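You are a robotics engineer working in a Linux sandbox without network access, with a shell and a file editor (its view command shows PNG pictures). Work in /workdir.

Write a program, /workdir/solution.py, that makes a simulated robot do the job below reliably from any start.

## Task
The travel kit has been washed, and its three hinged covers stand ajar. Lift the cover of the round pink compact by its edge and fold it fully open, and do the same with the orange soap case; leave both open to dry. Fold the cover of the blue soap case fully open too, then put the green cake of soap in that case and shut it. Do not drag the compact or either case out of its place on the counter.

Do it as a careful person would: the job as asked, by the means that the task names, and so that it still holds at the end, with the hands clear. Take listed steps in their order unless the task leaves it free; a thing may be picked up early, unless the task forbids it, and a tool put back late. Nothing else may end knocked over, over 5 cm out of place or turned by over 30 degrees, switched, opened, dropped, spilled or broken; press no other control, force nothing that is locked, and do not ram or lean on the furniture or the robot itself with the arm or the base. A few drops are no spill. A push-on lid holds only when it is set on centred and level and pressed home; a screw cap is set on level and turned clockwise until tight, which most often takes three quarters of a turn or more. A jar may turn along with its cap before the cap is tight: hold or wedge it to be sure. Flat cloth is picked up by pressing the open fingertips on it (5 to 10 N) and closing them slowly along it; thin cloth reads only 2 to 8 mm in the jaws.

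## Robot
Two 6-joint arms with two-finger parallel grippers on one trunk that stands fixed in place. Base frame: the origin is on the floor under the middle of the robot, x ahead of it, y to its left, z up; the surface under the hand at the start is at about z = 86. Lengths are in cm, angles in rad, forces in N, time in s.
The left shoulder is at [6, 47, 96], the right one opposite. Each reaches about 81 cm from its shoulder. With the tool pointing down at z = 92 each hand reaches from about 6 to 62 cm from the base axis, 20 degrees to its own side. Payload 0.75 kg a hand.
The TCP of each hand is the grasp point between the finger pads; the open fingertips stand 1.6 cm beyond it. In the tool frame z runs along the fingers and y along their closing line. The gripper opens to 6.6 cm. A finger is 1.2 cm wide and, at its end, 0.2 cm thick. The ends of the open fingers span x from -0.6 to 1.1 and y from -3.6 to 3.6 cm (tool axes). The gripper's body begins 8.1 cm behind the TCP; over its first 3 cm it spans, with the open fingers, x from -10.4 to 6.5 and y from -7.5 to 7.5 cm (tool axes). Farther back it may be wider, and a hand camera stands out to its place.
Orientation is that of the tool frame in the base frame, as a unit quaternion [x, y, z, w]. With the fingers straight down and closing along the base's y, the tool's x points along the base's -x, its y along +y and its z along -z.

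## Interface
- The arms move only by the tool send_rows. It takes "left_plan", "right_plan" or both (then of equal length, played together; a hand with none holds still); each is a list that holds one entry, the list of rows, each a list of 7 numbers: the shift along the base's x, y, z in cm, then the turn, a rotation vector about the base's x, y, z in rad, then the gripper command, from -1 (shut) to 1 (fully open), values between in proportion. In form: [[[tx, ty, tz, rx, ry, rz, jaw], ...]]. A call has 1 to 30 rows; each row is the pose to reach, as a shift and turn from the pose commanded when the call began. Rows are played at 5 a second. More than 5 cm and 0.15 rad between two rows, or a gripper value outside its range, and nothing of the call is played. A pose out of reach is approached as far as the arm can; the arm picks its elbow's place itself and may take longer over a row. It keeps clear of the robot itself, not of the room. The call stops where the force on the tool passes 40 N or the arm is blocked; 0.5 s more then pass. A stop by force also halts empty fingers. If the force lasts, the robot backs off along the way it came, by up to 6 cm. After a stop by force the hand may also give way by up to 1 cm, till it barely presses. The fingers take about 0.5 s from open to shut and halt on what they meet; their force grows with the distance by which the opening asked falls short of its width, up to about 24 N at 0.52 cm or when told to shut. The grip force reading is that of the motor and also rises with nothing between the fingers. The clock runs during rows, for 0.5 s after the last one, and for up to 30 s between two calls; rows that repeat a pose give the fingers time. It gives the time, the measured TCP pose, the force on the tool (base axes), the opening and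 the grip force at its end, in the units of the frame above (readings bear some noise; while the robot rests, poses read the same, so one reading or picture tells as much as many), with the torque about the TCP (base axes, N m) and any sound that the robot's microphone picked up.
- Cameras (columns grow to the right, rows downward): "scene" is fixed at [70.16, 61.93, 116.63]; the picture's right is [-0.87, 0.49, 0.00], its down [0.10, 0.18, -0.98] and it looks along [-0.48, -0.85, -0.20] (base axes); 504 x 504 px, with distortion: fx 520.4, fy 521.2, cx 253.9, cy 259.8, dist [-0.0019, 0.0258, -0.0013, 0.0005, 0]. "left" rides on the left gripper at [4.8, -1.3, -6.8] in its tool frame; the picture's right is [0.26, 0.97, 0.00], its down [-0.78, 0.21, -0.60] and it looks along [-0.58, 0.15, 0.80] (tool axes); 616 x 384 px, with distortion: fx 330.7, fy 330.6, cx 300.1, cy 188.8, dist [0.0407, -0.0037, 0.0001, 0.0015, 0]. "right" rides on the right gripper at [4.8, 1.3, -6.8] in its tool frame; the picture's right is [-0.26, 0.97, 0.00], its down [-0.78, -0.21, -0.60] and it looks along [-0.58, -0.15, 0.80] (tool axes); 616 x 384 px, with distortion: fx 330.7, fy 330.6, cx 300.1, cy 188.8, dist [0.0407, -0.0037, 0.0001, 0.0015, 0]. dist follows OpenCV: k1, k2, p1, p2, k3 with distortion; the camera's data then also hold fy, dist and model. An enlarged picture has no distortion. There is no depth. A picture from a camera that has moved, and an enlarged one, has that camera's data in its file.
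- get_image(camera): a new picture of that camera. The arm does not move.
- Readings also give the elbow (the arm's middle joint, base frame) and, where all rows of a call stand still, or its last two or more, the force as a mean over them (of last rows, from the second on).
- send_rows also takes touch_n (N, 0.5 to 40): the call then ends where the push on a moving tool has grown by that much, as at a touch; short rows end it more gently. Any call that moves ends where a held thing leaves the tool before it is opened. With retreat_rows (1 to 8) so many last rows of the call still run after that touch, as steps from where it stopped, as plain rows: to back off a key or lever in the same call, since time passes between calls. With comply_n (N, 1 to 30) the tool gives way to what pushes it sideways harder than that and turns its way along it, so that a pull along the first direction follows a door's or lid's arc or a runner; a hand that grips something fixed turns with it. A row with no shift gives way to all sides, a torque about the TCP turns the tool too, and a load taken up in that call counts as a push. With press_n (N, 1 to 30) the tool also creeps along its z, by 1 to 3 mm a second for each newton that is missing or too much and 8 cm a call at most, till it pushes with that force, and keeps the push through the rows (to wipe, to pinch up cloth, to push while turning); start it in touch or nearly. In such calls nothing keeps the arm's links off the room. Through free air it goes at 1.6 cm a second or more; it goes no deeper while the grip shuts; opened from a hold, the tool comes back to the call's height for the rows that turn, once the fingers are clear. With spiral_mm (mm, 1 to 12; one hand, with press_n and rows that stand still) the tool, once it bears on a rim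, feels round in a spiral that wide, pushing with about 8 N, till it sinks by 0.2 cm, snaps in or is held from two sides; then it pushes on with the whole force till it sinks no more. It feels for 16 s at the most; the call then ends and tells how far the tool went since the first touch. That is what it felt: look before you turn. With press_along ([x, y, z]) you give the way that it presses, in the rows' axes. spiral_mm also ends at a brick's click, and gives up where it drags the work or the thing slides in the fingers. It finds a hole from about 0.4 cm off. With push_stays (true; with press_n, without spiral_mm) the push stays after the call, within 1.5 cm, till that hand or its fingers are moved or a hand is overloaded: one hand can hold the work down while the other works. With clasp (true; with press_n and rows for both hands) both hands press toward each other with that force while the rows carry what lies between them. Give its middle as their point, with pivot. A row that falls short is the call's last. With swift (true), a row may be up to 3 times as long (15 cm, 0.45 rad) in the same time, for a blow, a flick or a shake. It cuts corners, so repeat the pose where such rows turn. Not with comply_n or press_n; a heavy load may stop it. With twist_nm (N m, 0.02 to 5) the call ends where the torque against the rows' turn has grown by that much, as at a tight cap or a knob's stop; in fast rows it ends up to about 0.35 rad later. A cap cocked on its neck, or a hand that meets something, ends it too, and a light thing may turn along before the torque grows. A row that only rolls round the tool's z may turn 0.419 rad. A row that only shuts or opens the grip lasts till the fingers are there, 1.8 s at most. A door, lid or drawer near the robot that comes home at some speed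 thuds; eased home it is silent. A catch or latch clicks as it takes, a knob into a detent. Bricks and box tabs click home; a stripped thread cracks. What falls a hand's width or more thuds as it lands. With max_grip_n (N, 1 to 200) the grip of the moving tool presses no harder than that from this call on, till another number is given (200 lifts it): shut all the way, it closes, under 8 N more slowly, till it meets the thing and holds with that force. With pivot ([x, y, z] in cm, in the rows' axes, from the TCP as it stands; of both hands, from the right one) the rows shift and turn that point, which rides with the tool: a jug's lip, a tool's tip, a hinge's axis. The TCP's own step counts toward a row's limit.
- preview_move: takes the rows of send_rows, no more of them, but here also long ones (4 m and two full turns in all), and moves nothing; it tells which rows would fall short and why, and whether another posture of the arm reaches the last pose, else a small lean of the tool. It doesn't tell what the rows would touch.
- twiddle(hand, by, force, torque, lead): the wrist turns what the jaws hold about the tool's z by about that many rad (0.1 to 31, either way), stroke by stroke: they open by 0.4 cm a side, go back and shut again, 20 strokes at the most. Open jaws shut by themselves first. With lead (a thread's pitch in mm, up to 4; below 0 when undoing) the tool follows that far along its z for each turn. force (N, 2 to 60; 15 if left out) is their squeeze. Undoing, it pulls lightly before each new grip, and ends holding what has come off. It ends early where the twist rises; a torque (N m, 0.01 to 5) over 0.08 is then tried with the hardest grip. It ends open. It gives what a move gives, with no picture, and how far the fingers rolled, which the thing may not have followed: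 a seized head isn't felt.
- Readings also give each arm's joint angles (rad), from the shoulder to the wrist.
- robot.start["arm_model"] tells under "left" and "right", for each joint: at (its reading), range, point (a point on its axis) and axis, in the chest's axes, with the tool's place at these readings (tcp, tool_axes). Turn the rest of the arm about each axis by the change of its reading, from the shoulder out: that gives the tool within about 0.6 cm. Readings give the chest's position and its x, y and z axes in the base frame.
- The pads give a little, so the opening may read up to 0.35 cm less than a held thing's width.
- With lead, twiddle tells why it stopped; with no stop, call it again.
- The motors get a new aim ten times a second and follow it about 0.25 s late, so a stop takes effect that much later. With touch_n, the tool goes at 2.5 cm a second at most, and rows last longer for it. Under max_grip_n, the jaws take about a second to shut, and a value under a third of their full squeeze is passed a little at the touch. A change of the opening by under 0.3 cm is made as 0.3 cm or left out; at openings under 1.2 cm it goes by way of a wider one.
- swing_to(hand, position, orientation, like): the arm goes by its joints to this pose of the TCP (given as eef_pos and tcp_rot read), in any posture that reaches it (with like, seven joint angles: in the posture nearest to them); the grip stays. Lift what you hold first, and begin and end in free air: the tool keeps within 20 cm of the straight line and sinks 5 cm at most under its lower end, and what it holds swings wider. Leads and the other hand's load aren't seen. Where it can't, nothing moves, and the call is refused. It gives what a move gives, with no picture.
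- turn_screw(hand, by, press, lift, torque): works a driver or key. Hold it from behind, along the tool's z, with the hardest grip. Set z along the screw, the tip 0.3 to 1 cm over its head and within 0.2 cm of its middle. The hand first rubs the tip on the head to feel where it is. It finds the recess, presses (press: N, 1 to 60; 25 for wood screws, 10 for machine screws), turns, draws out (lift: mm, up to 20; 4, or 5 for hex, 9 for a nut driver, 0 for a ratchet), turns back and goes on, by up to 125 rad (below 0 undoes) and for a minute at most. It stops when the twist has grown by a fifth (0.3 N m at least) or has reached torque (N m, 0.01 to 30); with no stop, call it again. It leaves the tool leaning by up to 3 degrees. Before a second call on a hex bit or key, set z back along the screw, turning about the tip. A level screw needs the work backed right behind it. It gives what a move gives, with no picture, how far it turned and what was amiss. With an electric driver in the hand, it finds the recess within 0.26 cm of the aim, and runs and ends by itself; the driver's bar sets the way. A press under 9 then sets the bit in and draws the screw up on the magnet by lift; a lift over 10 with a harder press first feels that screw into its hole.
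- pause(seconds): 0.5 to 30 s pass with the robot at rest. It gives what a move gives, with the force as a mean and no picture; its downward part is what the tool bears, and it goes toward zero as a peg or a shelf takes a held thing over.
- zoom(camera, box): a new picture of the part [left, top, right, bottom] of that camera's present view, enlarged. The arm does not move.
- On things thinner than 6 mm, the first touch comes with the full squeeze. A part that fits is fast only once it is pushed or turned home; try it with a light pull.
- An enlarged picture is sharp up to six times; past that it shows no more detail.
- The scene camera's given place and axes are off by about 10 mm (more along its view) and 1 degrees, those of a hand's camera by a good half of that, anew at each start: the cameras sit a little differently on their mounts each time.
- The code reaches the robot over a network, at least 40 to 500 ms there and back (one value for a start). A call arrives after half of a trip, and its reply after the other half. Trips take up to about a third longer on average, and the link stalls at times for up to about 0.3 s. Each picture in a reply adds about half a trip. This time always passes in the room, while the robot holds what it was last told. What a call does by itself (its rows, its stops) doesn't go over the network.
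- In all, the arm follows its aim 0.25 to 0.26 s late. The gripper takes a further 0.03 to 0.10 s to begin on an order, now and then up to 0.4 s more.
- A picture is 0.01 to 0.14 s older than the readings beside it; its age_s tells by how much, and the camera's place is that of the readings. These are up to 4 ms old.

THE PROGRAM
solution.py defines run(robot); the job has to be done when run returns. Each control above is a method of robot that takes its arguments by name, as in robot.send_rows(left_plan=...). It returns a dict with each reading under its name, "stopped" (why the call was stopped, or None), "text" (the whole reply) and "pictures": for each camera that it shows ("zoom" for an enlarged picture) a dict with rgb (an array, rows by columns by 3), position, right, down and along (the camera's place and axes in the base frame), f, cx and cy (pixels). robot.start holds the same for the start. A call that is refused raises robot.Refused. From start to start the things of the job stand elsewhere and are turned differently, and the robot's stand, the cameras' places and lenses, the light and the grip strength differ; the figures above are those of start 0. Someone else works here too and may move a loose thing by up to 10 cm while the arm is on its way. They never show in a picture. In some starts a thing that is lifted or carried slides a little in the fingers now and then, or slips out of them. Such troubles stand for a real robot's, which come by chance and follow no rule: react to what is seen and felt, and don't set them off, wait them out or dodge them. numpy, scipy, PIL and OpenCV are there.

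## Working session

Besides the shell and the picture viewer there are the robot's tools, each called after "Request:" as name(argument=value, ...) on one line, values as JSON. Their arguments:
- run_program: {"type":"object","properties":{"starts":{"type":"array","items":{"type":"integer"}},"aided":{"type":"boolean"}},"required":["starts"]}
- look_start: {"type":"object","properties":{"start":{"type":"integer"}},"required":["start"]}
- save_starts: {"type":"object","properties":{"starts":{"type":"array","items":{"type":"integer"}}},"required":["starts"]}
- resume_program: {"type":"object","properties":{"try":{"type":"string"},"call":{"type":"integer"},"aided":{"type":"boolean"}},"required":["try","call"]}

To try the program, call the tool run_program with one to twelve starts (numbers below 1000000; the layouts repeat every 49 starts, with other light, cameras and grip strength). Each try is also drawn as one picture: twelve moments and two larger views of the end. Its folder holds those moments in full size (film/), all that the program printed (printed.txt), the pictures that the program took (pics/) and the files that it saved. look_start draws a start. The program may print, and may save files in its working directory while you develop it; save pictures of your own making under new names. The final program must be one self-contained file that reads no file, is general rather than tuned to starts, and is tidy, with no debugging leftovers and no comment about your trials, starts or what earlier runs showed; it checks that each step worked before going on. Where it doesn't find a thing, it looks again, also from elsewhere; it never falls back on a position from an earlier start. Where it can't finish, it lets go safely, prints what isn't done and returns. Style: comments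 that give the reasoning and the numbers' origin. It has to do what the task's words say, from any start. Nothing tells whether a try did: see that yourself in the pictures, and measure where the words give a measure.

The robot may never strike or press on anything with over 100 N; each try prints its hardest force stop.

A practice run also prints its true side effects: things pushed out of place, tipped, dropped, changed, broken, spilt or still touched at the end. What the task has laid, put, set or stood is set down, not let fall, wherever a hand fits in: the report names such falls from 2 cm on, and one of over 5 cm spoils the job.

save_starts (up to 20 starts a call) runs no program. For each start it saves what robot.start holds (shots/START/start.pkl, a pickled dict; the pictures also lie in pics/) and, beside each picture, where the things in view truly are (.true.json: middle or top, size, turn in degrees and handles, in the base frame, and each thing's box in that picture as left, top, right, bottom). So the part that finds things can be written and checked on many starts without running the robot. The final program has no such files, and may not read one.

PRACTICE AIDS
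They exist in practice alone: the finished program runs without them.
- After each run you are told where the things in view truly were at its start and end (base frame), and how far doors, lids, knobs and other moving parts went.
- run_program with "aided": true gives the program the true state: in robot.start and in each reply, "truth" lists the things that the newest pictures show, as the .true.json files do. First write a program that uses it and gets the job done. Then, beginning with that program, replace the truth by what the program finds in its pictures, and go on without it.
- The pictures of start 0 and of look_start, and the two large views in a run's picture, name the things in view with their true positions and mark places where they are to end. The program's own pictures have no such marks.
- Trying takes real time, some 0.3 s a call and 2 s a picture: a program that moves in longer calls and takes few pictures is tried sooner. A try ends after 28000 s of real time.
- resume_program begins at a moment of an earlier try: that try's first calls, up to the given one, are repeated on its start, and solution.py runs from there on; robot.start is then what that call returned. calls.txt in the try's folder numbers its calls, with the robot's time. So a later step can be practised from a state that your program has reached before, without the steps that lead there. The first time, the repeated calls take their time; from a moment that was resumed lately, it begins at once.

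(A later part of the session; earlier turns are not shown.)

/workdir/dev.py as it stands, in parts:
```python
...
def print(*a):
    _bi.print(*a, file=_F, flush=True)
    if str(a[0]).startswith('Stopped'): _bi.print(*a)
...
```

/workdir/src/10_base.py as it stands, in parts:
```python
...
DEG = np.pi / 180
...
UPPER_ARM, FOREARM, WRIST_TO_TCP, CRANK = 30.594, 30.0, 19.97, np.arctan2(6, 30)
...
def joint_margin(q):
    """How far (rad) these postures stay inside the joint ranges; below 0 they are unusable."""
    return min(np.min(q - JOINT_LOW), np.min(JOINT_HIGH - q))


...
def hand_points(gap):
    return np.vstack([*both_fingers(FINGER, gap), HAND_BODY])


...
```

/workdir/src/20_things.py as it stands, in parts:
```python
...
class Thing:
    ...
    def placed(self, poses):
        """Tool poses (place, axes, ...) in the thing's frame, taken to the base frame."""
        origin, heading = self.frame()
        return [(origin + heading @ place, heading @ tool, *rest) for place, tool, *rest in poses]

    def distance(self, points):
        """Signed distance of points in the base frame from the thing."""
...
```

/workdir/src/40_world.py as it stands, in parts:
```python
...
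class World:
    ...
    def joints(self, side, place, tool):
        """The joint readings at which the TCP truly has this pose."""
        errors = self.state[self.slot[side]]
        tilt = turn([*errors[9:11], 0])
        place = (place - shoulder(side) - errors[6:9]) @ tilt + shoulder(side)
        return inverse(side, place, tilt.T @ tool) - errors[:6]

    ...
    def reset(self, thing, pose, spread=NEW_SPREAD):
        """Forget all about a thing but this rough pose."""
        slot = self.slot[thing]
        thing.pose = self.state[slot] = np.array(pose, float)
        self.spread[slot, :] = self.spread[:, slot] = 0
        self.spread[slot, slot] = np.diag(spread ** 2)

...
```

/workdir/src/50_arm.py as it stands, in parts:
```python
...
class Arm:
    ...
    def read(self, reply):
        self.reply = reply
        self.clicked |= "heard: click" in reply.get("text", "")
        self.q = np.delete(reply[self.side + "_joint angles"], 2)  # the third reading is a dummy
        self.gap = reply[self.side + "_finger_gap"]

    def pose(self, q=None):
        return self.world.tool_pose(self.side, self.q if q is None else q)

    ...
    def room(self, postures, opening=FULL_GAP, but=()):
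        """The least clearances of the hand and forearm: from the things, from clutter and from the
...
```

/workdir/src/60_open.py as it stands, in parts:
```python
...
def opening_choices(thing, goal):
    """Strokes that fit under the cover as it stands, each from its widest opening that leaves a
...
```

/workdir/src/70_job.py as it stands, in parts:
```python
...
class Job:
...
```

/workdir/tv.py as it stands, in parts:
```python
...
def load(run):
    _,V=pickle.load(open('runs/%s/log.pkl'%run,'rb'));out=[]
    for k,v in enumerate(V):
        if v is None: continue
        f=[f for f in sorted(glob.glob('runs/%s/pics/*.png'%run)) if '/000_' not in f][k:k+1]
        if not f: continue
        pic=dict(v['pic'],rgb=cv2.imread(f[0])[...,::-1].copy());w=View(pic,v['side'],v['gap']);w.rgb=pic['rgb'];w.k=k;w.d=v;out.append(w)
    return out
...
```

```bash
cd /workdir; cat tcontact.py; grep -h 'plan blue' runs/030_start{33,43,48}/dev.log | cut -c1-150; cat runs/030_start48/printed.txt; python3 tcontact.py 030_start48 88 103 0; sed -n '/#85 /,/#104 /p' runs/030_start48/dev.log | cut -c1-140
```

```text
"""tcontact.py RUNDIR from to thing : modelled contacts along a stroke, using the true motion of the thing"""
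import pickle,sys,glob,re
exec(''.join(open(f).read() for f in sorted(glob.glob('src/*.py'))))
np.set_printoptions(precision=2,suppress=True,linewidth=200)
d=glob.glob('runs/'+sys.argv[1]+'*')[0];a,b=int(sys.argv[2]),int(sys.argv[3]);k=int(sys.argv[4])
LOG,V=pickle.load(open(d+'/log.pkl','rb'));txt=open(d+'/dev.log').read().split('\n')
W=World();th=W.things[k]
# state after the entry picture = that stored with the next view; else parse
ent=[l for l in txt if 'entry' in l and a<=int(l.split()[0][1:])<=b][-1];n0=int(ent.split()[0][1:])
nx=[v for v in V if v and v['n']>n0];v=nx[0] if nx else [v for v in V if v][-1]
W.state=v['state'].copy()
est=np.array([float(x) for x in re.search(r'est \[(.*?)\]',ent)[1].split()]);tr0=np.array(eval(ent.split('true')[1]))
backs=np.r_[np.arange(0,6,0.05)];FIN=finger_points(backs,21);B=np.tile(backs,42);S=np.repeat(np.linspace(0,1,21),2*len(backs))
for l in txt:
    if not l.startswith('#') or ' e[' not in l: continue
    n=int(l.split()[0][1:])
    if not n0<n<=b: continue
    e=[x for x in LOG if x[0]==n][0];gap=float(re.search(r'gap ([\d.-]+)',l)[1]);t=np.array([float(x) for x in re.sub(r'.* g\d+ ?','',l).split('|')[0].split()])
    pose=np.r_[est[:2]+t[:2]-tr0[:2],(est[2]+90+t[3]-tr0[3])*DEG,t[5]*DEG];o,h=th.frame(pose);p,R=W.tool_pose(e[1],e[4])
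    F=[(f@R.T+p-o)@h for f in both_fingers(FIN,gap)];F.sort(key=lambda f:f[:,2].mean())
    dl=th.shape.base_distance(F[0]);du=from_cover(th.shape,F[1],pose[3]);i,j=dl.argmin(),du.argmin()
    print(n,'gap',gap,'a',t[5],'yaw',t[3]-tr0[3],'ez',re.search(r'e\[(.*?)\]',l)[1].split()[2],'| low %.2f'%dl[i],F[0][i],'b%.2f s%.1f'%(B[i],S[i]),'| up %.2f'%du[j],(F[1][j]-th.shape.hinge)@about_y(pose[3]),'b%.2f s%.1f'%(B[j],S[j]))
plan blue case right [ 1.    1.    1.   65.    0.63  0.13  0.1   0.25  8.09]
plan blue case right [ 6.    1.    1.   54.    0.71  0.08 -0.11  0.02  8.22]
plan blue case right [204.    57.   180.     6.6    0.     1.     1.21   0.04   6.02   0.03   0.04]
plan blue case right [270.    43.   -20.     0.     0.     0.93   1.04   0.03   2.75   0.02   0.3 ]
plan blue case right [ 2.    1.    1.   94.    0.68  0.75 -0.14  0.02  9.49]
plan blue case left [  6.    -1.    -1.   124.     0.71   0.21   1.33   0.18   2.45]
plan blue case left [240.    57.    20.     0.     0.     0.85   0.86   0.07   1.59   0.04   1.28]
plan blue case left [198.    51.     0.     0.     0.     0.88   1.36   0.04   2.8    0.02   0.4 ]
plan blue case right [ 2.    1.    1.   98.    0.3   0.6  -0.27  1.   24.15]
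plan blue case right [  6.     1.     1.   117.     0.39   0.63  -0.07   1.    17.42]
plan blue case left [186.    62.   -20.     6.6    0.     1.     1.25   0.06   3.85   0.04   0.05]
plan blue case left [186.    57.   180.     0.     0.     0.9    1.13   0.04   2.73   0.02   0.38]
92 gap 0.0 a 29.8 yaw 0.0 ez -1 | low 3.62 [-2.56  4.96  3.97] b0.00 s1.0 | up 2.28 [-6.72  4.78 -0.29] b0.00 s1.0
93 gap 0.0 a 29.8 yaw 0.0 ez -2 | low 2.36 [-2.71  3.82  3.04] b0.00 s1.0 | up 1.50 [-6.37  3.96 -0.56] b0.60 s1.0
94 gap 0.0 a 29.8 yaw 0.0 ez 22 | low 2.20 [-2.65  3.7   2.94] b0.00 s1.0 | up 1.39 [-6.28  3.87 -0.57] b0.65 s1.0
95 gap 0.0 a 29.8 yaw 0.0 ez 21 | low 2.20 [-2.64  3.69  2.94] b0.00 s1.0 | up 1.38 [-6.27  3.86 -0.56] b0.65 s1.0
97 gap 3.0 a 58.6 yaw 0.0 ez 21 | low 2.43 [-1.99  3.57  3.36] b0.00 s1.0 | up 0.73 [-6.27  2.81 -0.57] b0.15 s1.0
98 gap 3.4 a 63.6 yaw 0.0 ez 22 | low 2.53 [-2.03  3.6   3.45] b0.00 s1.0 | up 0.88 [-6.39  2.82 -0.69] b0.15 s1.0
99 gap 3.7 a 66.3 yaw 1.0 ez 20 | low 2.37 [-1.91  3.58  3.3 ] b0.00 s1.0 | up 0.72 [-6.22  2.79 -0.6 ] b0.20 s1.0
100 gap 3.3 a 66.3 yaw 1.0 ez 7 | low 3.30 [-2.02  3.55  4.25] b0.00 s1.0 | up 1.13 [-6.87  2.71 -0.77] b0.00 s1.0
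102 gap 0.0 a 66.3 yaw 1.0 ez 1 | low 6.55 [-1.25  7.08  6.41] b0.00 s1.0 | up 4.72 [-6.92  7.01 -1.96] b0.00 s1.0
103 gap 0.0 a 66.3 yaw 1.0 ez 1 | low 15.82 [ 8.54 13.02 11.21] b0.00 s0.0 | up 12.87 [-7.3  13.09  8.54] b0.00 s0.0
#85 e[0 1 1] gap 6.6/6.6 F[ 2 -1 -7] g0 58.2 10.1 87.6 69 0 29.8 |
#87 e[-2  2  0] gap 6.6/6.6 F[-3 -5  2] g0 58.2 10.1 87.6 69 0 29.8 |
 #88 view 17 blue case q 0.91 seen 1.00 est [58.36 10.29 69.16 30.14] chg [ 0.04 -0.04  0.02] true [58.2, 10.1, 87.6, 69.0, 0, 29.8]
#90 e[ 0  0 -2] gap 0.0/0.0 F[-21 -16   1] g26 58.2 10.1 87.6 69 0 29.8 |
 #91 entry 18 blue case q 0.93 seen 0.44 est [58.42 10.24 69.27 30.19] chg [ 0.07 -0.04  0.08] true [58.2, 10.1, 87.6, 69.0, 0, 29.8]
#92 e[-1  0 -1] gap 0.0/0.0 F[-28 -20   0] g26 58.2 10.1 87.6 69 0 29.8 |
#93 e[-1 -1 -2] gap 0.0/0.0 F[-27 -20   1] g25 58.2 10.1 87.6 69 0 29.8 |
#94 e[ 2  3 22] gap 0.0/0.0 F[ 3  2 13] g26 58.2 10.1 87.6 69 0 29.8 |
#95 e[ 2  3 21] gap 0.0/0.0 F[-18 -14  10] g26 58.2 10.1 87.6 69 0 29.8 |
sunk 0.11
#97 e[ 0  4 21] gap 3.0/3.1 F[-20 -11  11] g0 58.4 10.1 87.6 69 1 58.6 |
#98 e[ 0  3 22] gap 3.4/3.5 F[-18 -10  12] g0 58.4 10 87.7 69 2 63.6 |
#99 e[ 0  3 20] gap 3.7/3.9 F[-20 -13  12] g0 58.4 10 87.6 70 0 66.3 |
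#100 e[1 1 7] gap 3.3/3.3 F[16 10 -8] g0 58.5 10 87.6 70 0 66.3 |
#102 e[-1  0  1] gap 0.0/0.0 F[24 17 -7] g26 58.5 10 87.6 70 0 66.3 |
#103 e[0 0 1] gap 0.0/0.0 F[17 19  2] g26 58.5 10 87.6 70 0 66.3 |
 #105 view 19 blue case q 0.89 seen 1.00 est [58.68 10.13 70.17 66.3 ] chg [-0.   -0.01  0.06] true [58.5, 10.0, 87.6, 70.0, 0, 66.3]
plan blue case right [  6.     1.     1.   117.     0.39   0.63  -0.07   1.    17.42]
#106 e[ 0 -1 -1] gap 6.6/6.6 F[-12 -14  -1] g0 58.5 10 87.6 70 0 66.3 |
 #107 view 20 blue case q 0.90 seen 1.00 est [58.67 10.12 70.06 66.15] chg [-0.02 -0.01  0.07] true [58.5, 10.0, 87.6, 70.0, 0, 66.3]
#109 e[0 1 0] gap 0.0/0.0 F[-12 -11   3] g24 58.5 10 87.6 70 0 66.3 |
 #110 entry 21 blue case q 0.86 seen 0.35 est [58.71 10.15 69.98 66.11] chg [0.07 0.05 0.03] true [58.5, 10.0, 87.6, 70.0, 0, 66.3]
#111 e[ 0  0 -2] gap 0.0/0.0 F[-22 -22   0] g23 58.5 10 87.6 70 0 66.3 |
#112 e[-1  0  0] gap 0.0/0.0 F[-11 -11   3] g23 58.5 10 87.6 70 0 66.3 |
#113 e[ 0  7 21] gap 0.0/0.0 F[14 13 13] g24 58.5 9.8 88.1 70 6 66.6 |
#114 e[ 1  7 21] gap 0.0/0.0 F[13 13 13] g23 58.5 9.8 88.1 69 6 66.6 |
sunk 0.30
#117 e[ 3  3 21] gap 5.3/5.5 F[-11  -8   9] g0 58.7 9.2 87.6 72 0 126.9 |
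#118 e[ 3  3 22] gap 5.7/5.8 F[-20 -18   9] g0 58.8 9.1 87.7 72 1 130 |
#119 e[ 3  3 26] gap 6.1/6.2 F[ 5  1 12] g0 58.7 9.2 87.9 71 5 130 |
#120 e[2 0 5] gap 5.7/5.7 F[20 15 -5] g0 58.7 9.2 87.8 71 3 130 |
#122 e[0 0 1] gap 0.0/0.0 F[25 21 -2] g23 58.8 9.2 87.6 71 0 130 |
#123 e[ 0 -1 -1] gap 0.0/0.0 F[-16 -17  -4] g23 58.8 9.2 87.6 71 0 130 |
 #125 view 22 blue case q 0.89 seen 1.00 est [ 58.93   9.24  71.28 129.69] chg [ 0.02 -0.04  0.07] true [58.8, 9.2, 87.6, 71.0, 0, 130.0]
plan soap right cost 0.12 [42. -4.]
#127 e[1 1 2] gap 6.6/6.6 F[ 3  4 -7] g0 40.9 -6.7 87.3 -109 0 0 | 58.8 9.2 87.6 71 0 130 |
 #128 view 23 soap q 0.89 seen 1.00 est [41.15 -6.57 72.32  0.  ] chg [ 0.15 -0.02  0.17] true [40.9, -6.7, 87.3, -109.0, 0, 0]
#129 e[0 0 2] gap 6.6/6.6 F[15 16  1] g0 43.2 -1.5 87.3 -109 0 0 | 58.8 9.2 87.6 71 0 130 |
 #130 entry 24 soap LOST est [41.15 -6.57 72.32  0.  ] chg  true [43.2, -1.5, 87.3, -109.0, 0, 0]
#131 e[ 1 -1 -1] gap 6.6/6.6 F[-13 -15  -6] g0 43.2 -1.5 87.3 -109 0 0 | 58.8 9.2 87.6 71 0 130 |
 #132 view 25 soap LOST est [41.15 -6.57 72.32  0.  ] chg  true [43.2, -1.5, 87.3, -109.0, 0, 0]
#134 e[0 0 0] gap 6.6/6.6 F[11 16  8] g0 43.2 -1.5 87.3 -109 0 0 | 58.8 9.2 87.6 71 0 130 |
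#136 e[1 0 1] gap 6.6/6.6 F[-11 -12  -8] g0 43.2 -1.5 87.3 -109 0 0 | 58.8 9.2 87.6 71 0 130 |
#138 e[0 0 0] gap 6.6/6.6 F[14 20 10] g0 43.2 -1.5 87.3 -109 0 0 | 58.8 9.2 87.6 71 0 130 |
 #135 view 26 soap q 0.84 seen 1.00 est [  43.41   -1.48 -107.24    0.  ] chg [-0.04 -0.01 -0.  ] true [43.2, -1.5, 87.3, -109.0, 0, 0]
 #137 view 27 soap q 0.83 seen 1.00 est [  43.43   -1.49 -107.92    0.  ] chg [ 0.04 -0.03  0.02] true [43.2, -1.5, 87.3, -109.0, 0, 0]
 #139 view 28 soap q 0.79 seen 1.00 est [  43.41   -1.49 -107.66    0.  ] chg [-0.05  0.03 -0.06] true [43.2, -1.5, 87.3, -109.0, 0, 0]
#141 e[0 0 2] gap 6.6/6.6 F[-10 -10  -2] g0 43.2 -1.5 87.3 -109 0 0 | 58.8 9.2 87.6 71 0 130 |
plan soap right cost 0.23 [42.  0.]
#142 e[ 0 -1  0] gap 6.6/6.6 F[-16 -16  -6] g0 43.2 -1.5 87.3 -109 0 0 | 58.8 9.2 87.6 71 0 130 |
 #143 view 29 soap q 0.92 seen 1.00 est [  43.44   -1.46 -108.19    0.  ] chg [0.08 0.08 0.24] true [43.2, -1.5, 87.3, -109.0, 0, 0]
#144 e[1 0 2] gap 6.6/6.6 F[18 15 -1] g0 43.2 -1.5 87.3 -109 0 0 | 58.8 9.2 87.6 71 0 130 |
 #145 entry 30 soap q 0.96 seen 0.76 est [  43.51   -1.5  -108.54    0.  ] chg [ 0.09 -0.06  0.05] true [43.2, -1.5, 87.3, -109.0, 0, 0]
#146 e[0 0 0] gap 6.6/6.6 F[-12 -14   1] g0 43.2 -1.5 87.3 -109 0 0 | 58.8 9.2 87.6 71 0 130 |
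#147 e[0 0 1] gap 6.6/6.6 F[-12 -14   1] g0 43.2 -1.5 87.3 -109 0 0 | 58.8 9.2 87.6 71 0 130 |
#149 e[-1  0 -3] gap 5.1/0.0 F[ -1   0 -10] g13 43.1 -1.7 91.3 -109 0 0 | 58.8 9.2 87.6 71 0 130 |
#150 e[ 0 -1 -2] gap 5.1/0.0 F[-18 -17  -5] g13 41.8 -0.3 91.4 -90 0 0 | 58.8 9.2 87.6 71 0 130 |
 #151 in hand 31 q 0.92 seen 0.72 [-0.17  0.05  0.16] [-0.77  1.06 -0.27]
#152 e[ 0  0 -2] gap 5.1/0.0 F[4 3 5] g13 41.7 -0.1 88.2 -90 0 0 | 58.8 9.2 87.6 71 0 130 |
#153 e[-1 -1 -2] gap 5.1/0.0 F[4 3 5] g12 41.7 -0.1 87.4 -90 0 0 | 58.8 9.2 87.6 71 0 130 |
#155 e[0 1 2] gap 5.6/5.5 F[ 4  5 -6] g0 41.6 -0.1 87.3 -90 0 0 | 58.8 9.2 87.6 71 0 130 |
#157 e[-1  0  2] gap 6.6/6.6 F[-2 -1 -9] g0 41.6 -0.1 87.3 -90 0 0 | 58.8 9.2 87.6 71 0 130 |
#159 e[0 0 0] gap 6.6/6.6 F[ 8 13  5] g0 41.6 -0.1 87.3 -90 0 0 | 58.8 9.2 87.6 71 0 130 |
#161 e[0 1 1] gap 6.6/6.6 F[-12 -13  -8] g0 41.6 -0.1 87.3 -90 0 0 | 58.8 9.2 87.6 71 0 130 |
#163 e[-1  1  1] gap 6.6/6.6 F[10 21  8] g0 41.6 -0.1 87.3 -90 0 0 | 58.8 9.2 87.6 71 0 130 |
 #160 view 32 soap q 0.80 seen 1.00 est [ 41.85  -0.13 -88.04   0.  ] chg [ 0.01 -0.01 -0.01] true [41.6, -0.1, 87.3, -90.0, 0, 0]
 #162 view 33 soap q 0.87 seen 1.00 est [ 41.84  -0.13 -88.12   0.  ] chg [-0.01  0.   -0.  ] true [41.6, -0.1, 87.3, -90.0, 0, 0]
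 #164 view 34 soap q 0.71 seen 1.00 est [ 41.82  -0.13 -88.04   0.  ] chg [-0.06  0.08 -0.08] true [41.6, -0.1, 87.3, -90.0, 0, 0]
plan soap left cost 2.63 direct
#166 e[1 0 0] gap 6.6/6.6 F[11  2  7] g0 41.6 -0.1 87.3 -90 0 0 | 58.8 9.2 87.6 71 0 130 |
#167 e[1 0 0] gap 6.6/6.6 F[-14  11  -5] g0 41.6 -0.1 87.3 -90 0 0 | 58.8 9.2 87.6 71 0 130 |
 #168 view 35 blue case q 0.92 seen 1.00 est [ 58.97   9.32  71.07 129.36] chg [-0.06  0.06  0.01] true [58.8, 9.2, 87.6, 71.0, 0, 130.0]
#169 e[1 1 1] gap 6.6/6.6 F[ 17 -12   2] g0 41.6 -0.1 87.3 -90 0 0 | 58.8 9.2 87.6 71 0 130 |
 #170 view 36 soap q 0.81 seen 1.00 est [ 41.78  -0.14 -88.81   0.  ] chg [-0.13 -0.06 -0.05] true [41.6, -0.1, 87.3, -90.0, 0, 0]
#171 e[ 1  0 -2] gap 6.6/6.6 F[-13  15  -1] g0 41.6 -0.1 87.3 -90 0 0 | 58.8 9.2 87.6 71 0 130 |
 #172 entry 37 soap q 0.89 seen 0.75 est [ 41.76  -0.01 -89.82   0.  ] chg [-0.04  0.16  0.07] true [41.6, -0.1, 87.3, -90.0, 0, 0]
#173 e[ 1 -2  2] gap 6.6/6.6 F[-4  3  5] g0 41.6 -0.1 87.3 -90 0 0 | 58.8 9.2 87.6 71 0 130 |
#174 e[1 0 0] gap 6.6/6.6 F[ 1 -2  4] g0 41.6 -0.1 87.3 -90 0 0 | 58.8 9.2 87.6 71 0 130 |
#175 e[0 1 0] gap 6.6/6.6 F[-10  11   2] g0 41.6 -0.1 87.3 -90 0 0 | 58.8 9.2 87.6 71 0 130 |
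#177 e[ 0  1 -3] gap 5.1/0.0 F[ 0  0 -8] g13 41.4 -0.1 91.5 -90 0 0 | 58.8 9.2 87.6 71 0 130 |
#179 e[ 1  2 -1] gap 5.1/0.0 F[ 29 -16   0] g13 59.1 9.1 92.2 -109 24 0 | 58.8 9.2 87.6 71 0 130 |
 #180 in hand 38 q 0.69 seen 0.77 [-0.38 -0.05  0.26] [ 0.86 -3.34  2.05]
#181 e[ 0  0 -2] gap 5.1/0.0 F[ 3 -2  5] g12 59.2 9.3 90.8 -109 23 0 | 58.8 9.2 87.6 71 0 130 |
#182 e[ 0  1 -2] gap 5.1/0.0 F[ 3 -2  5] g13 59.2 9.4 89.9 -109 24 0 | 58.7 9.2 87.8 71 3 130 |
#184 e[2 2 2] gap 5.6/5.5 F[ 0  0 -8] g0 59.1 9.7 87.7 -110 0 0 | 58.6 9.6 87.6 74 0 130 |
#186 e[1 1 1] gap 6.6/6.6 F[ 25 -14   0] g0 59.1 9.7 87.7 -110 0 0 | 58.6 9.6 87.6 74 0 130 |
#187 e[0 0 1] gap 6.6/6.6 F[ 17 -13   2] g0 59.1 9.7 87.7 -110 0 0 | 58.6 9.6 87.6 74 0 130 |
 #188 view 39 blue case q 0.87 seen 1.00 est [ 58.75   9.78  74.26 129.12] chg [-0.01  0.01 -0.01] true [58.6, 9.6, 87.6, 74.0, 0, 130.0]
soap in case 0.47 0.000
plan blue case left [186.    62.   -20.     6.6    0.     1.     1.25   0.06   3.85   0.04   0.05]
#189 e[0 0 0] gap 6.6/6.6 F[ 16 -13   4] g0 58.6 9.6 87.6 74 0 130 |
 #190 view 40 blue case q 0.79 seen 1.00 est [ 58.72   9.78  74.57 129.39] chg [-0.07 -0.   -0.06] true [58.6, 9.6, 87.6, 74.0, 0, 130.0]
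#192 e[-1 -2 -1] gap 6.6/6.6 F[2 0 4] g0 58.6 9.6 87.6 74 0 130 |
 #193 entry 41 blue case q 0.67 seen 0.60 est [ 58.81   9.72  74.63 130.46] chg [ 0.13 -0.07 -0.02] true [58.6, 9.6, 87.6, 74.0, 0, 130.0]
#194 e[-1  0 -1] gap 6.6/6.6 F[-8 11  3] g0 58.6 9.6 87.6 74 0 130 |
#196 e[-1  0 -1] gap 6.6/6.6 F[-12  12   1] g0 58.6 9.6 87.6 74 0 54.4 |
#197 e[0 0 0] gap 6.6/6.6 F[ 14 -13  -5] g0 58.6 9.6 87.6 74 0 53.7 |
#198 e[1 0 0] gap 6.6/6.6 F[ 13 -13  -4] g0 58.6 9.6 87.6 74 0 53.7 |
#199 e[-1 -1  1] gap 6.6/6.6 F[ 1 -1 -9] g0 58.6 9.6 87.6 74 0 53.7 |
 #200 view 42 blue case q 0.86 seen 1.00 est [58.7   9.84 74.81 52.84] chg [-0.03  0.01  0.07] true [58.6, 9.6, 87.6, 74.0, 0, 53.7]
plan blue case left [186.    57.   180.     0.     0.     0.9    1.13   0.04   2.73   0.02   0.38]
#201 e[0 0 0] gap 6.6/6.6 F[-13  16  -6] g0 58.6 9.6 87.6 74 0 53.7 |
 #202 view 43 blue case q 0.74 seen 1.00 est [58.73  9.83 74.48 53.49] chg [ 0.06 -0.01  0.06] true [58.6, 9.6, 87.6, 74.0, 0, 53.7]
#204 e[0 0 0] gap 0.0/0.0 F[ 13 -16  -3] g26 58.6 9.6 87.6 74 0 53.7 |
 #205 entry 44 blue case q 0.61 seen 0.38 est [58.75  9.81 74.86 53.37] chg [ 0.04 -0.06  0.05] true [58.6, 9.6, 87.6, 74.0, 0, 53.7]
#206 e[0 0 0] gap 0.0/0.0 F[-13  11   1] g26 58.6 9.6 87.6 74 0 53.7 |
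#207 e[ 0 -1  4] gap 0.0/0.0 F[-12  10   6] g26 58.6 9.6 87.6 74 0 3 |
#208 e[ 3 -3 17] gap 0.0/0.0 F[ 0 -1 11] g26 58.6 9.6 87.6 74 0 2.5 |
#209 e[ 4 -3 24] gap 0.0/0.0 F[-5  5 13] g26 58.6 9.6 87.6 74 0 1.9 |
#210 e[ 6 -5 33] gap 0.0/0.0 F[ 2 -3 16] g26 58.6 9.6 87.6 74 0 1.9 |
  #211 ['heard: click', 'click']
#211 e[ 7 -5 37] gap 0.0/0.0 F[ 4 -2 20] g26 58.6 9.6 87.6 74 0 -0 |
#212 e[ 0  2 -2] gap 0.0/0.0 F[ 2  0 -9] g26 58.6 9.6 87.6 74 0 -0 |
#213 e[ 0  0 -1] gap 0.0/0.0 F[ 14 -14  -5] g26 58.6 9.6 87.6 74 0 -0 |
#214 e[-1  0 -1] gap 0.0/0.0 F[-16  15  -5] g26 58.6 9.6 87.6 74 0 -0 |
 #216 view 45 blue case q 0.94 seen 1.00 est [58.79  9.83 74.22  0.9 ] chg [-0.   -0.   -0.06] true [58.6, 9.6, 87.6, 74.0, 0, -0.0]
 #218 view 46 pink compact q 0.83 seen 1.00 est [  52.02   -9.38 -123.28  112.12] chg [0.03 0.08 0.05] true [51.7, -9.5, 86.5, -125.0, 0, 12
 #220 view 47 pink compact q 0.74 seen 1.00 est [  52.01   -9.34 -123.73  122.2 ] chg [0.01 0.05 0.09] true [51.7, -9.5, 86.5, -125.0, 0, 12
 #222 view 48 pink compact q 0.84 seen 1.00 est [  52.01   -9.37 -123.81  122.45] chg [-0.   -0.07  0.07] true [51.7, -9.5, 86.5, -125.0, 0,
#223 e[ 0 -1  0] gap 6.6/6.6 F[ 11 -10   6] g0 51.7 -9.5 86.5 -125 0 125 |
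#225 e[-1 -1  1] gap 6.6/6.6 F[2 0 7] g0 51.7 -9.5 86.5 -125 0 125 |
#227 e[0 1 0] gap 6.6/6.6 F[ 11 -10   8] g0 51.7 -9.5 86.5 -125 0 125 |
 #224 view 49 orange case q 0.94 seen 1.00 est [ 41.38  23.18 -89.87 130.13] chg [-0.    0.    0.03] true [41.4, 23.1, 87.6, -90.0, 0, 130.0
 #226 view 50 orange case q 0.92 seen 1.00 est [ 41.37  23.19 -89.86 131.12] chg [-0.02  0.02  0.04] true [41.4, 23.1, 87.6, -90.0, 0, 130.0
 #228 view 51 orange case q 0.92 seen 0.88 est [ 41.38  23.18 -89.85 130.38] chg [ 0.02 -0.01  0.05] true [41.4, 23.1, 87.6, -90.0, 0, 130.0
#229 e[ 1 -1  0] gap 6.6/6.6 F[10 -1  6] g0 41.4 23.1 87.6 -90 0 130 |
```

```bash
cd /workdir; cat tplan.py; cat lay.py | head -30; python3 -c "
import pickle,numpy as np
L=pickle.load(open('layouts.pkl','rb'));print(type(L),L[48])"
```

```text
import pickle,sys,time,glob
exec(''.join(open(f).read() for f in sorted(glob.glob('src/*.py'))))
np.set_printoptions(precision=2,suppress=True,linewidth=200)
L=pickle.load(open('layouts.pkl','rb'))
class R: start=pickle.load(open('shots/0/start.pkl','rb'))
for s in [int(a) for a in sys.argv[1:]]:
    J=Job(R);W=J.world;o=L[s];line='%2d'%s
    for k,a in(('compact',50),('orange',29.8),('blue',29.8),('soap',0)): W.reset(getattr(W,k),[*o[k][:2],(o[k][2]+90)*DEG,a*DEG])
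    for th in W.things[:3]:
        goal=th.shape.full_open if th is W.blue else W.free_angle(th);line+=' G%.0f'%(goal/DEG)*int(goal<th.shape.full_open)
        while not J.stands_at(th,goal):
            try: arm,lk,st,info=best_plan(J.arms,th,opening_choices(th,goal))
            except GiveUp as e:
                line+=' | %s FAIL at %.0f'%(th.name[4],th.pose[3]/DEG)
                th.pose[3]=66*DEG if th.pose[3]<0.6 else th.shape.full_open;continue
            line+=' | %s%d b%d'%(arm.side[0],info[0],info[3])+(' r%.1f'%info[6])*int(info[6]<1.5)+(' e%.2f'%info[4])*int(info[4]<0.7)+(' j%.1f'%info[5])*int(info[5]>0.5)+(' x%.1f'%info[7])*int(info[7]>0.5);th.pose[3]=min(st[-1][3]+DEG,th.shape.full_open)
    print(line,flush=True)
import json,pickle,os
import numpy as np
def things(s):
    th={}
    for c in ['scene','left','right']:
        for t in json.load(open(f'/workdir/shots/{s}/pics/000_{c}.true.json'))['things']:
            th[(t['name'],tuple(t['centre']))]=t
    return list(th.values())
def layout(s):
    T=things(s); o={}
    cl=[t for t in T if t['name']=='compact lid'][0]
    o['compact']=(cl['pivot'][0]-3.5,cl['pivot'][1],-90)
    for t in T:
        if t['name']=='soap case':
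            k='orange' if abs(t['centre'][1]-o['compact'][1]-33)<0.2 and t['yaw']==-90 else 'blue'
            o[k]=(*t['centre'][:2],t['yaw'])
        if t['name']=='cake of soap': o['soap']=(*t['centre'][:2],t['yaw'])
    o['other']=[(t['name'],t['centre'],t.get('size'),t.get('yaw')) for t in T if t['name'] not in('soap case','cake of soap','compact lid','soap case lid','powder compact','press stud')]
    return o
if __name__=='__main__':
    for s in range(49):
        o=layout(s); line=f'{s:2d}'
        for k in('compact','orange','blue','soap'):
            p=np.array(o[k][:2])
            dl=p-[6,47];dr=p-[6,-47]
            line+=f' | {k[0]} {np.hypot(*dl):.0f} {np.hypot(*dr):.0f}'
            if k=='blue':
                f=lambda d:(o[k][2]+90-np.degrees(np.arctan2(d[1],d[0]))+180)%360-180
                line+=f' hingedir rel L {f(dl):5.0f} R {f(dr):5.0f}'
        b=np.array(o['blue'][:2])
<class 'dict'> {'compact': (51.6, -10.0, -90), 'soap': (40.9, -6.7, -109.0), 'blue': (58.2, 10.1, 69.0), 'orange': (41.6, 23.0, -90.0), 'other': [('folded glasses', [58.5, -57.0, 88.1], [13.8, 5.0, 4.1], -85.0), ('silver bangle', [59.5, -73.0, 86.6], [6.8, 6.8, 1.2], 0.0), ('cleaner start button', [67.3, -80.0, 88.6], None, None), ('soaking bowl', [56.9, -95.0, 90.0], [21.6, 21.1, 8.1], -90.0), ('press lever', [67.7, 24.0, 114.3], None, None), ('stud tray', [53.9, 33.0, 86.7], [12.0, 9.0, 1.4], -90.0)]}
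```

View /workdir/runs/030_start48/film.png

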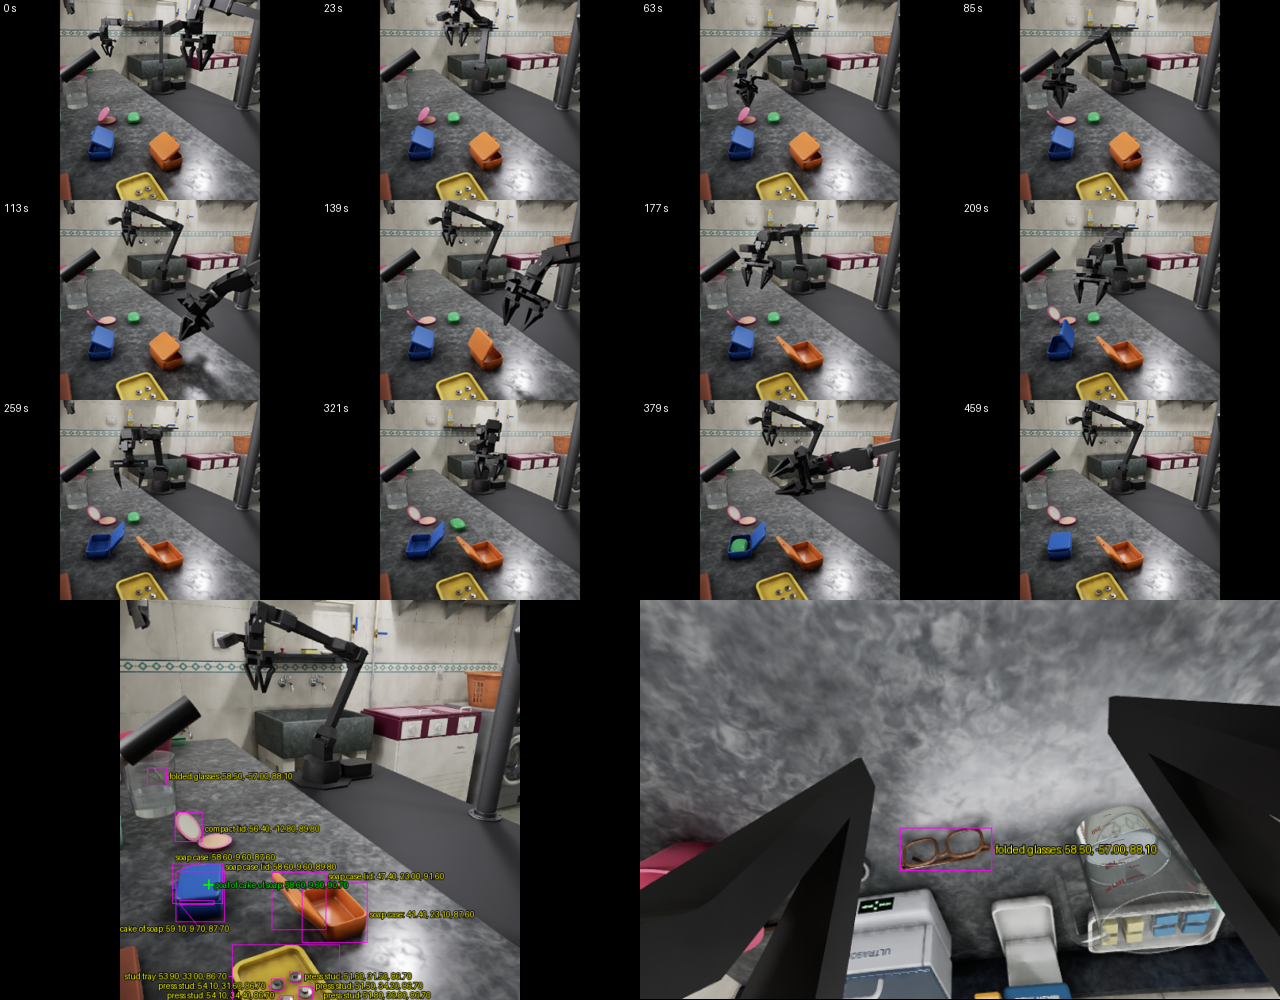

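```bash
cd /workdir; cat > talt.py <<'E'
import pickle,sys,time,glob
exec(''.join(open(f).read() for f in sorted(glob.glob('src/*.py'))))
np.set_printoptions(precision=2,suppress=True,linewidth=200)
L=pickle.load(open('layouts.pkl','rb'))
class R: start=pickle.load(open('shots/0/start.pkl','rb'))
for s in [int(a) for a in sys.argv[1:]]:
    J=Job(R);W=J.world;o=L[s]
    for k,a in(('compact',125),('orange',130),('blue',29.8),('soap',0)): W.reset(getattr(W,k),[*o[k][:2],(o[k][2]+90)*DEG,a*DEG])
    th=W.blue
    for ang in (29.8,67):
        th.pose[3]=ang*DEG;rows=[]
        for (c,poses,info),arm in product(opening_choices(th,th.shape.full_open),J.arms):
            P=np.array([arm.joints(p,t) for p,t,_,_ in th.placed(poses)]);jerk=np.abs(np.diff(P[1:-1],axis=0)).max()
            if joint_margin(P)<-0.1: continue
            rs=np.array([arm.room([P[k]],poses[k][2],[th]) for k in range(len(P))]);r=rs.min(0)
            k=rs[:,0].argmin();pl,to=arm.pose(P[k]);hp=hand_points(poses[k][2]);d=[t.distance(hp@to.T+pl) for t in (W.compact,W.orange,W.soap)];i=np.argmin([x.min() for x in d])
            rows.append((min(r),arm.side[0],info,r,joint_margin(P),P[:,2].min()-CRANK,jerk,'cos'[i],k,hp[d[i].argmin()],d[i].min()))
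        print('==',s,o['blue'],ang)
        for x in sorted(rows,key=lambda x:-x[0])[:7]: print(x[1],x[2],'room',x[3],'m%.2f bend%.2f j%.2f'%x[4:7],x[7],x[8],x[9],'%.2f'%x[10])
E
python3 talt.py 48 43 33 20
```

```text
== 48 (58.2, 10.1, 69.0) 29.8
r (2, 1, 1, 98) room [-0.25  5.24  0.6 ] m0.09 bend0.37 j0.61 c 3 [  0.67  -7.5  -10.4 ] -0.25
r (2, 1, 1, 94) room [-0.27  4.88  0.8 ] m0.02 bend0.24 j0.52 c 1 [ -2.   -7.5 -10.4] -0.27
== 48 (58.2, 10.1, 69.0) 67
r (6, 1, 1, 103) room [0.69 6.24 2.97] m0.05 bend0.27 j0.43 c 2 [-0.67 -7.5  -9.1 ] 0.69
r (6, 1, 1, 110) room [0.39 6.5  2.45] m0.13 bend0.44 j0.53 c 2 [-2.  -7.5 -9.1] 0.39
r (6, 1, 1, 124) room [0.3  6.69 1.33] m-0.01 bend0.46 j0.85 c 5 [-2.  -7.5 -9.1] 0.30
r (6, 1, 1, 117) room [0.29 6.64 1.91] m0.12 bend0.47 j0.66 c 3 [-2.  -7.5 -9.1] 0.29
r (5, 1, 1, 96) room [-0.2   5.17  2.43] m0.01 bend0.24 j0.06 c 1 [  0.67  -7.5  -10.4 ] -0.20
r (5, 1, 1, 117) room [-0.22  6.02  0.97] m0.13 bend0.44 j0.11 c 2 [ -0.67  -7.5  -10.4 ] -0.22
r (5, 1, -1, 110) room [-0.23  5.12  0.89] m0.01 bend0.46 j0.09 c 2 [  0.67   7.5  -10.4 ] -0.23
== 43 (52.9, 12.4, 65.0) 29.8
r (2, 1, 1, 74) room [0.29 6.58 1.75] m-0.02 bend0.20 j0.32 c 0 [ 2.  -7.5 -7.8] 0.29
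r (2, 1, 1, 82) room [0.11 6.46 1.4 ] m0.16 bend0.49 j0.43 c 1 [  2.   -7.5 -10.4] 0.11
r (2, 1, 1, 78) room [0.09 6.57 1.58] m0.11 bend0.38 j0.36 c 0 [ 2.  -7.5 -7.8] 0.09
r (2, 1, 1, 86) room [0.02 6.64 1.2 ] m0.20 bend0.58 j0.51 c 10 [  2.   -7.5 -10.4] 0.02
r (2, 1, -1, 90) room [-0.06  9.2   0.84] m-0.05 bend0.65 j5.62 c 10 [-2.   7.5 -9.1] -0.06
r (2, 1, 1, 98) room [-0.17  7.08  0.6 ] m0.06 bend0.73 j0.96 c 10 [ -0.67  -7.5  -10.4 ] -0.17
r (2, 1, -1, 94) room [-0.19  9.69  0.64] m-0.02 bend0.70 j5.47 c 10 [ -0.67   7.5  -10.4 ] -0.19
== 43 (52.9, 12.4, 65.0) 67
r (6, 1, 1, 82) room [2.15 8.68 4.21] m-0.02 bend0.20 j0.32 c 4 [  2.   -7.5 -10.4] 2.15
r (6, 1, 1, 89) room [1.99 8.79 3.95] m0.15 bend0.41 j0.37 c 5 [  2.   -7.5 -10.4] 1.99
r (6, 1, 1, 96) room [1.9  8.99 3.47] m0.20 bend0.53 j0.42 c 4 [  0.67  -7.5  -10.4 ] 1.90
l (6, -1, -1, 117) room [4.46 1.88 1.91] m0.22 bend0.66 j0.20 o 15 [ 2.  -7.5 -7.8] 4.46
l (6, -1, -1, 110) room [4.47 1.8  2.45] m0.19 bend0.60 j0.18 o 15 [ 2.  -7.5 -7.8] 4.47
r (6, 1, 1, 103) room [1.73 8.84 2.97] m0.16 bend0.63 j0.49 c 3 [ -0.67  -7.5  -10.4 ] 1.73
l (6, -1, -1, 89) room [4.51 1.7  3.95] m0.08 bend0.30 j0.18 o 15 [ 2.  -7.5 -7.8] 4.51
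== 33 (57.0, -8.6, 72.0) 29.8
r (1, 1, -1, 57) room [0.5  0.69 2.34] m-0.00 bend0.22 j0.13 c 1 [-2.64  0.46 -4.9 ] 0.50
r (1, 1, 1, 57) room [0.43 0.61 2.5 ] m-0.09 bend0.13 j0.12 c 11 [ 6.5 -2.8 -7.8] 0.43
r (1, 1, -1, 61) room [0.19 1.07 2.2 ] m0.11 bend0.44 j0.13 c 1 [-2.64  0.46 -4.9 ] 0.19
r (1, 1, 1, 61) room [0.15 0.82 2.36] m0.10 bend0.41 j0.13 c 11 [ 6.5 -2.8 -7.8] 0.15
r (1, 1, -1, 65) room [-0.06  1.4   2.04] m0.18 bend0.58 j0.14 c 1 [-2.64  0.46 -4.9 ] -0.06
r (1, 1, 1, 65) room [-0.08  1.2   2.21] m0.16 bend0.55 j0.13 c 9 [ 6.5 -2.8 -7.8] -0.08
r (1, 1, 1, 69) room [-0.24  1.25  2.05] m0.22 bend0.66 j0.14 c 11 [ 5.  -2.8 -7.8] -0.24
== 33 (57.0, -8.6, 72.0) 67
r (6, 1, 1, 40) room [0.6  2.03 3.87] m0.10 bend0.32 j0.13 c 1 [ 2.23 -2.65 -3.9 ] 0.60
r (5, 1, 1, 47) room [0.31 2.63 3.95] m0.13 bend0.35 j0.09 c 12 [ 2.79 -5.57 -5.9 ] 0.31
r (6, 1, 1, 47) room [0.16 2.59 3.93] m0.25 bend0.52 j0.17 c 14 [ 2.51 -5.6  -4.9 ] 0.16
r (5, 1, -1, 47) room [0.01 2.71 4.01] m0.16 bend0.38 j0.09 c 12 [-2.8   5.62 -5.9 ] 0.01
r (6, 1, 1, 54) room [-0.08  3.25  3.98] m0.31 bend0.66 j0.19 c 1 [ 2.23 -2.65 -3.9 ] -0.08
r (5, 1, 1, 54) room [-0.1   2.88  4.02] m0.25 bend0.58 j0.09 c 12 [ 2.79 -5.63 -5.9 ] -0.10
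r (5, 1, 1, 61) room [-0.14  3.31  4.08] m0.31 bend0.72 j0.08 c 1 [ 2.95 -3.48 -6.9 ] -0.14
== 20 (52.6, -8.1, 131.0) 29.8
l (1, -1, -1, 57) room [0.22 7.61 2.5 ] m0.27 bend0.69 j0.22 o 0 [ 5.   2.8 -7.8] 0.22
l (1, -1, -1, 53) room [0.02 7.49 2.64] m0.23 bend0.60 j0.20 o 1 [  6.5   2.8 -10.2] 0.02
l (1, -1, -1, 45) room [-0.07  6.98  2.89] m0.10 bend0.35 j0.16 o 6 [  6.5   2.8 -10.2] -0.07
l (1, -1, -1, 61) room [-0.13  7.58  2.36] m0.31 bend0.76 j0.26 o 2 [  3.2    3.5  -12.23] -0.13
l (1, -1, -1, 69) room [-0.2   8.02  2.05] m0.32 bend0.88 j0.36 o 5 [  3.2    3.5  -12.23] -0.20
l (1, -1, -1, 49) room [-0.21  7.03  2.77] m0.17 bend0.49 j0.17 o 1 [  6.5   2.8 -10.2] -0.21
l (2, -1, 1, 70) room [-0.44 10.74  1.77] m0.02 bend0.92 j5.79 o 0 [-0.67 -5.62 -7.8 ] -0.44
== 20 (52.6, -8.1, 131.0) 67
l (5, -1, 1, 40) room [2.8  8.14 3.93] m-0.06 bend0.16 j0.07 o 1 [ -2.   -7.5 -10.4] 2.80
l (5, -1, -1, 47) room [2.3  7.98 3.95] m0.18 bend0.44 j0.08 o 1 [  2.    7.5 -10.4] 2.30
l (5, -1, 1, 47) room [1.83 9.43 4.01] m-0.04 bend0.47 j0.09 o 1 [ -2.   -7.5 -10.4] 1.83
l (6, -1, 1, 47) room [ 1.41 10.12  3.96] m-0.09 bend0.13 j0.22 o 1 [-2.  -7.5 -9.1] 1.41
l (5, -1, -1, 54) room [1.22 8.47 4.02] m0.26 bend0.61 j0.10 o 0 [ 2.   7.5 -7.8] 1.22
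l (6, -1, -1, 54) room [1.21 8.12 3.98] m0.13 bend0.35 j0.23 o 2 [  2.    7.5 -10.4] 1.21
l (6, -1, 1, 54) room [ 0.8  10.71  4.01] m0.16 bend0.41 j0.25 o 2 [ -2.   -7.5 -10.4] 0.80
```

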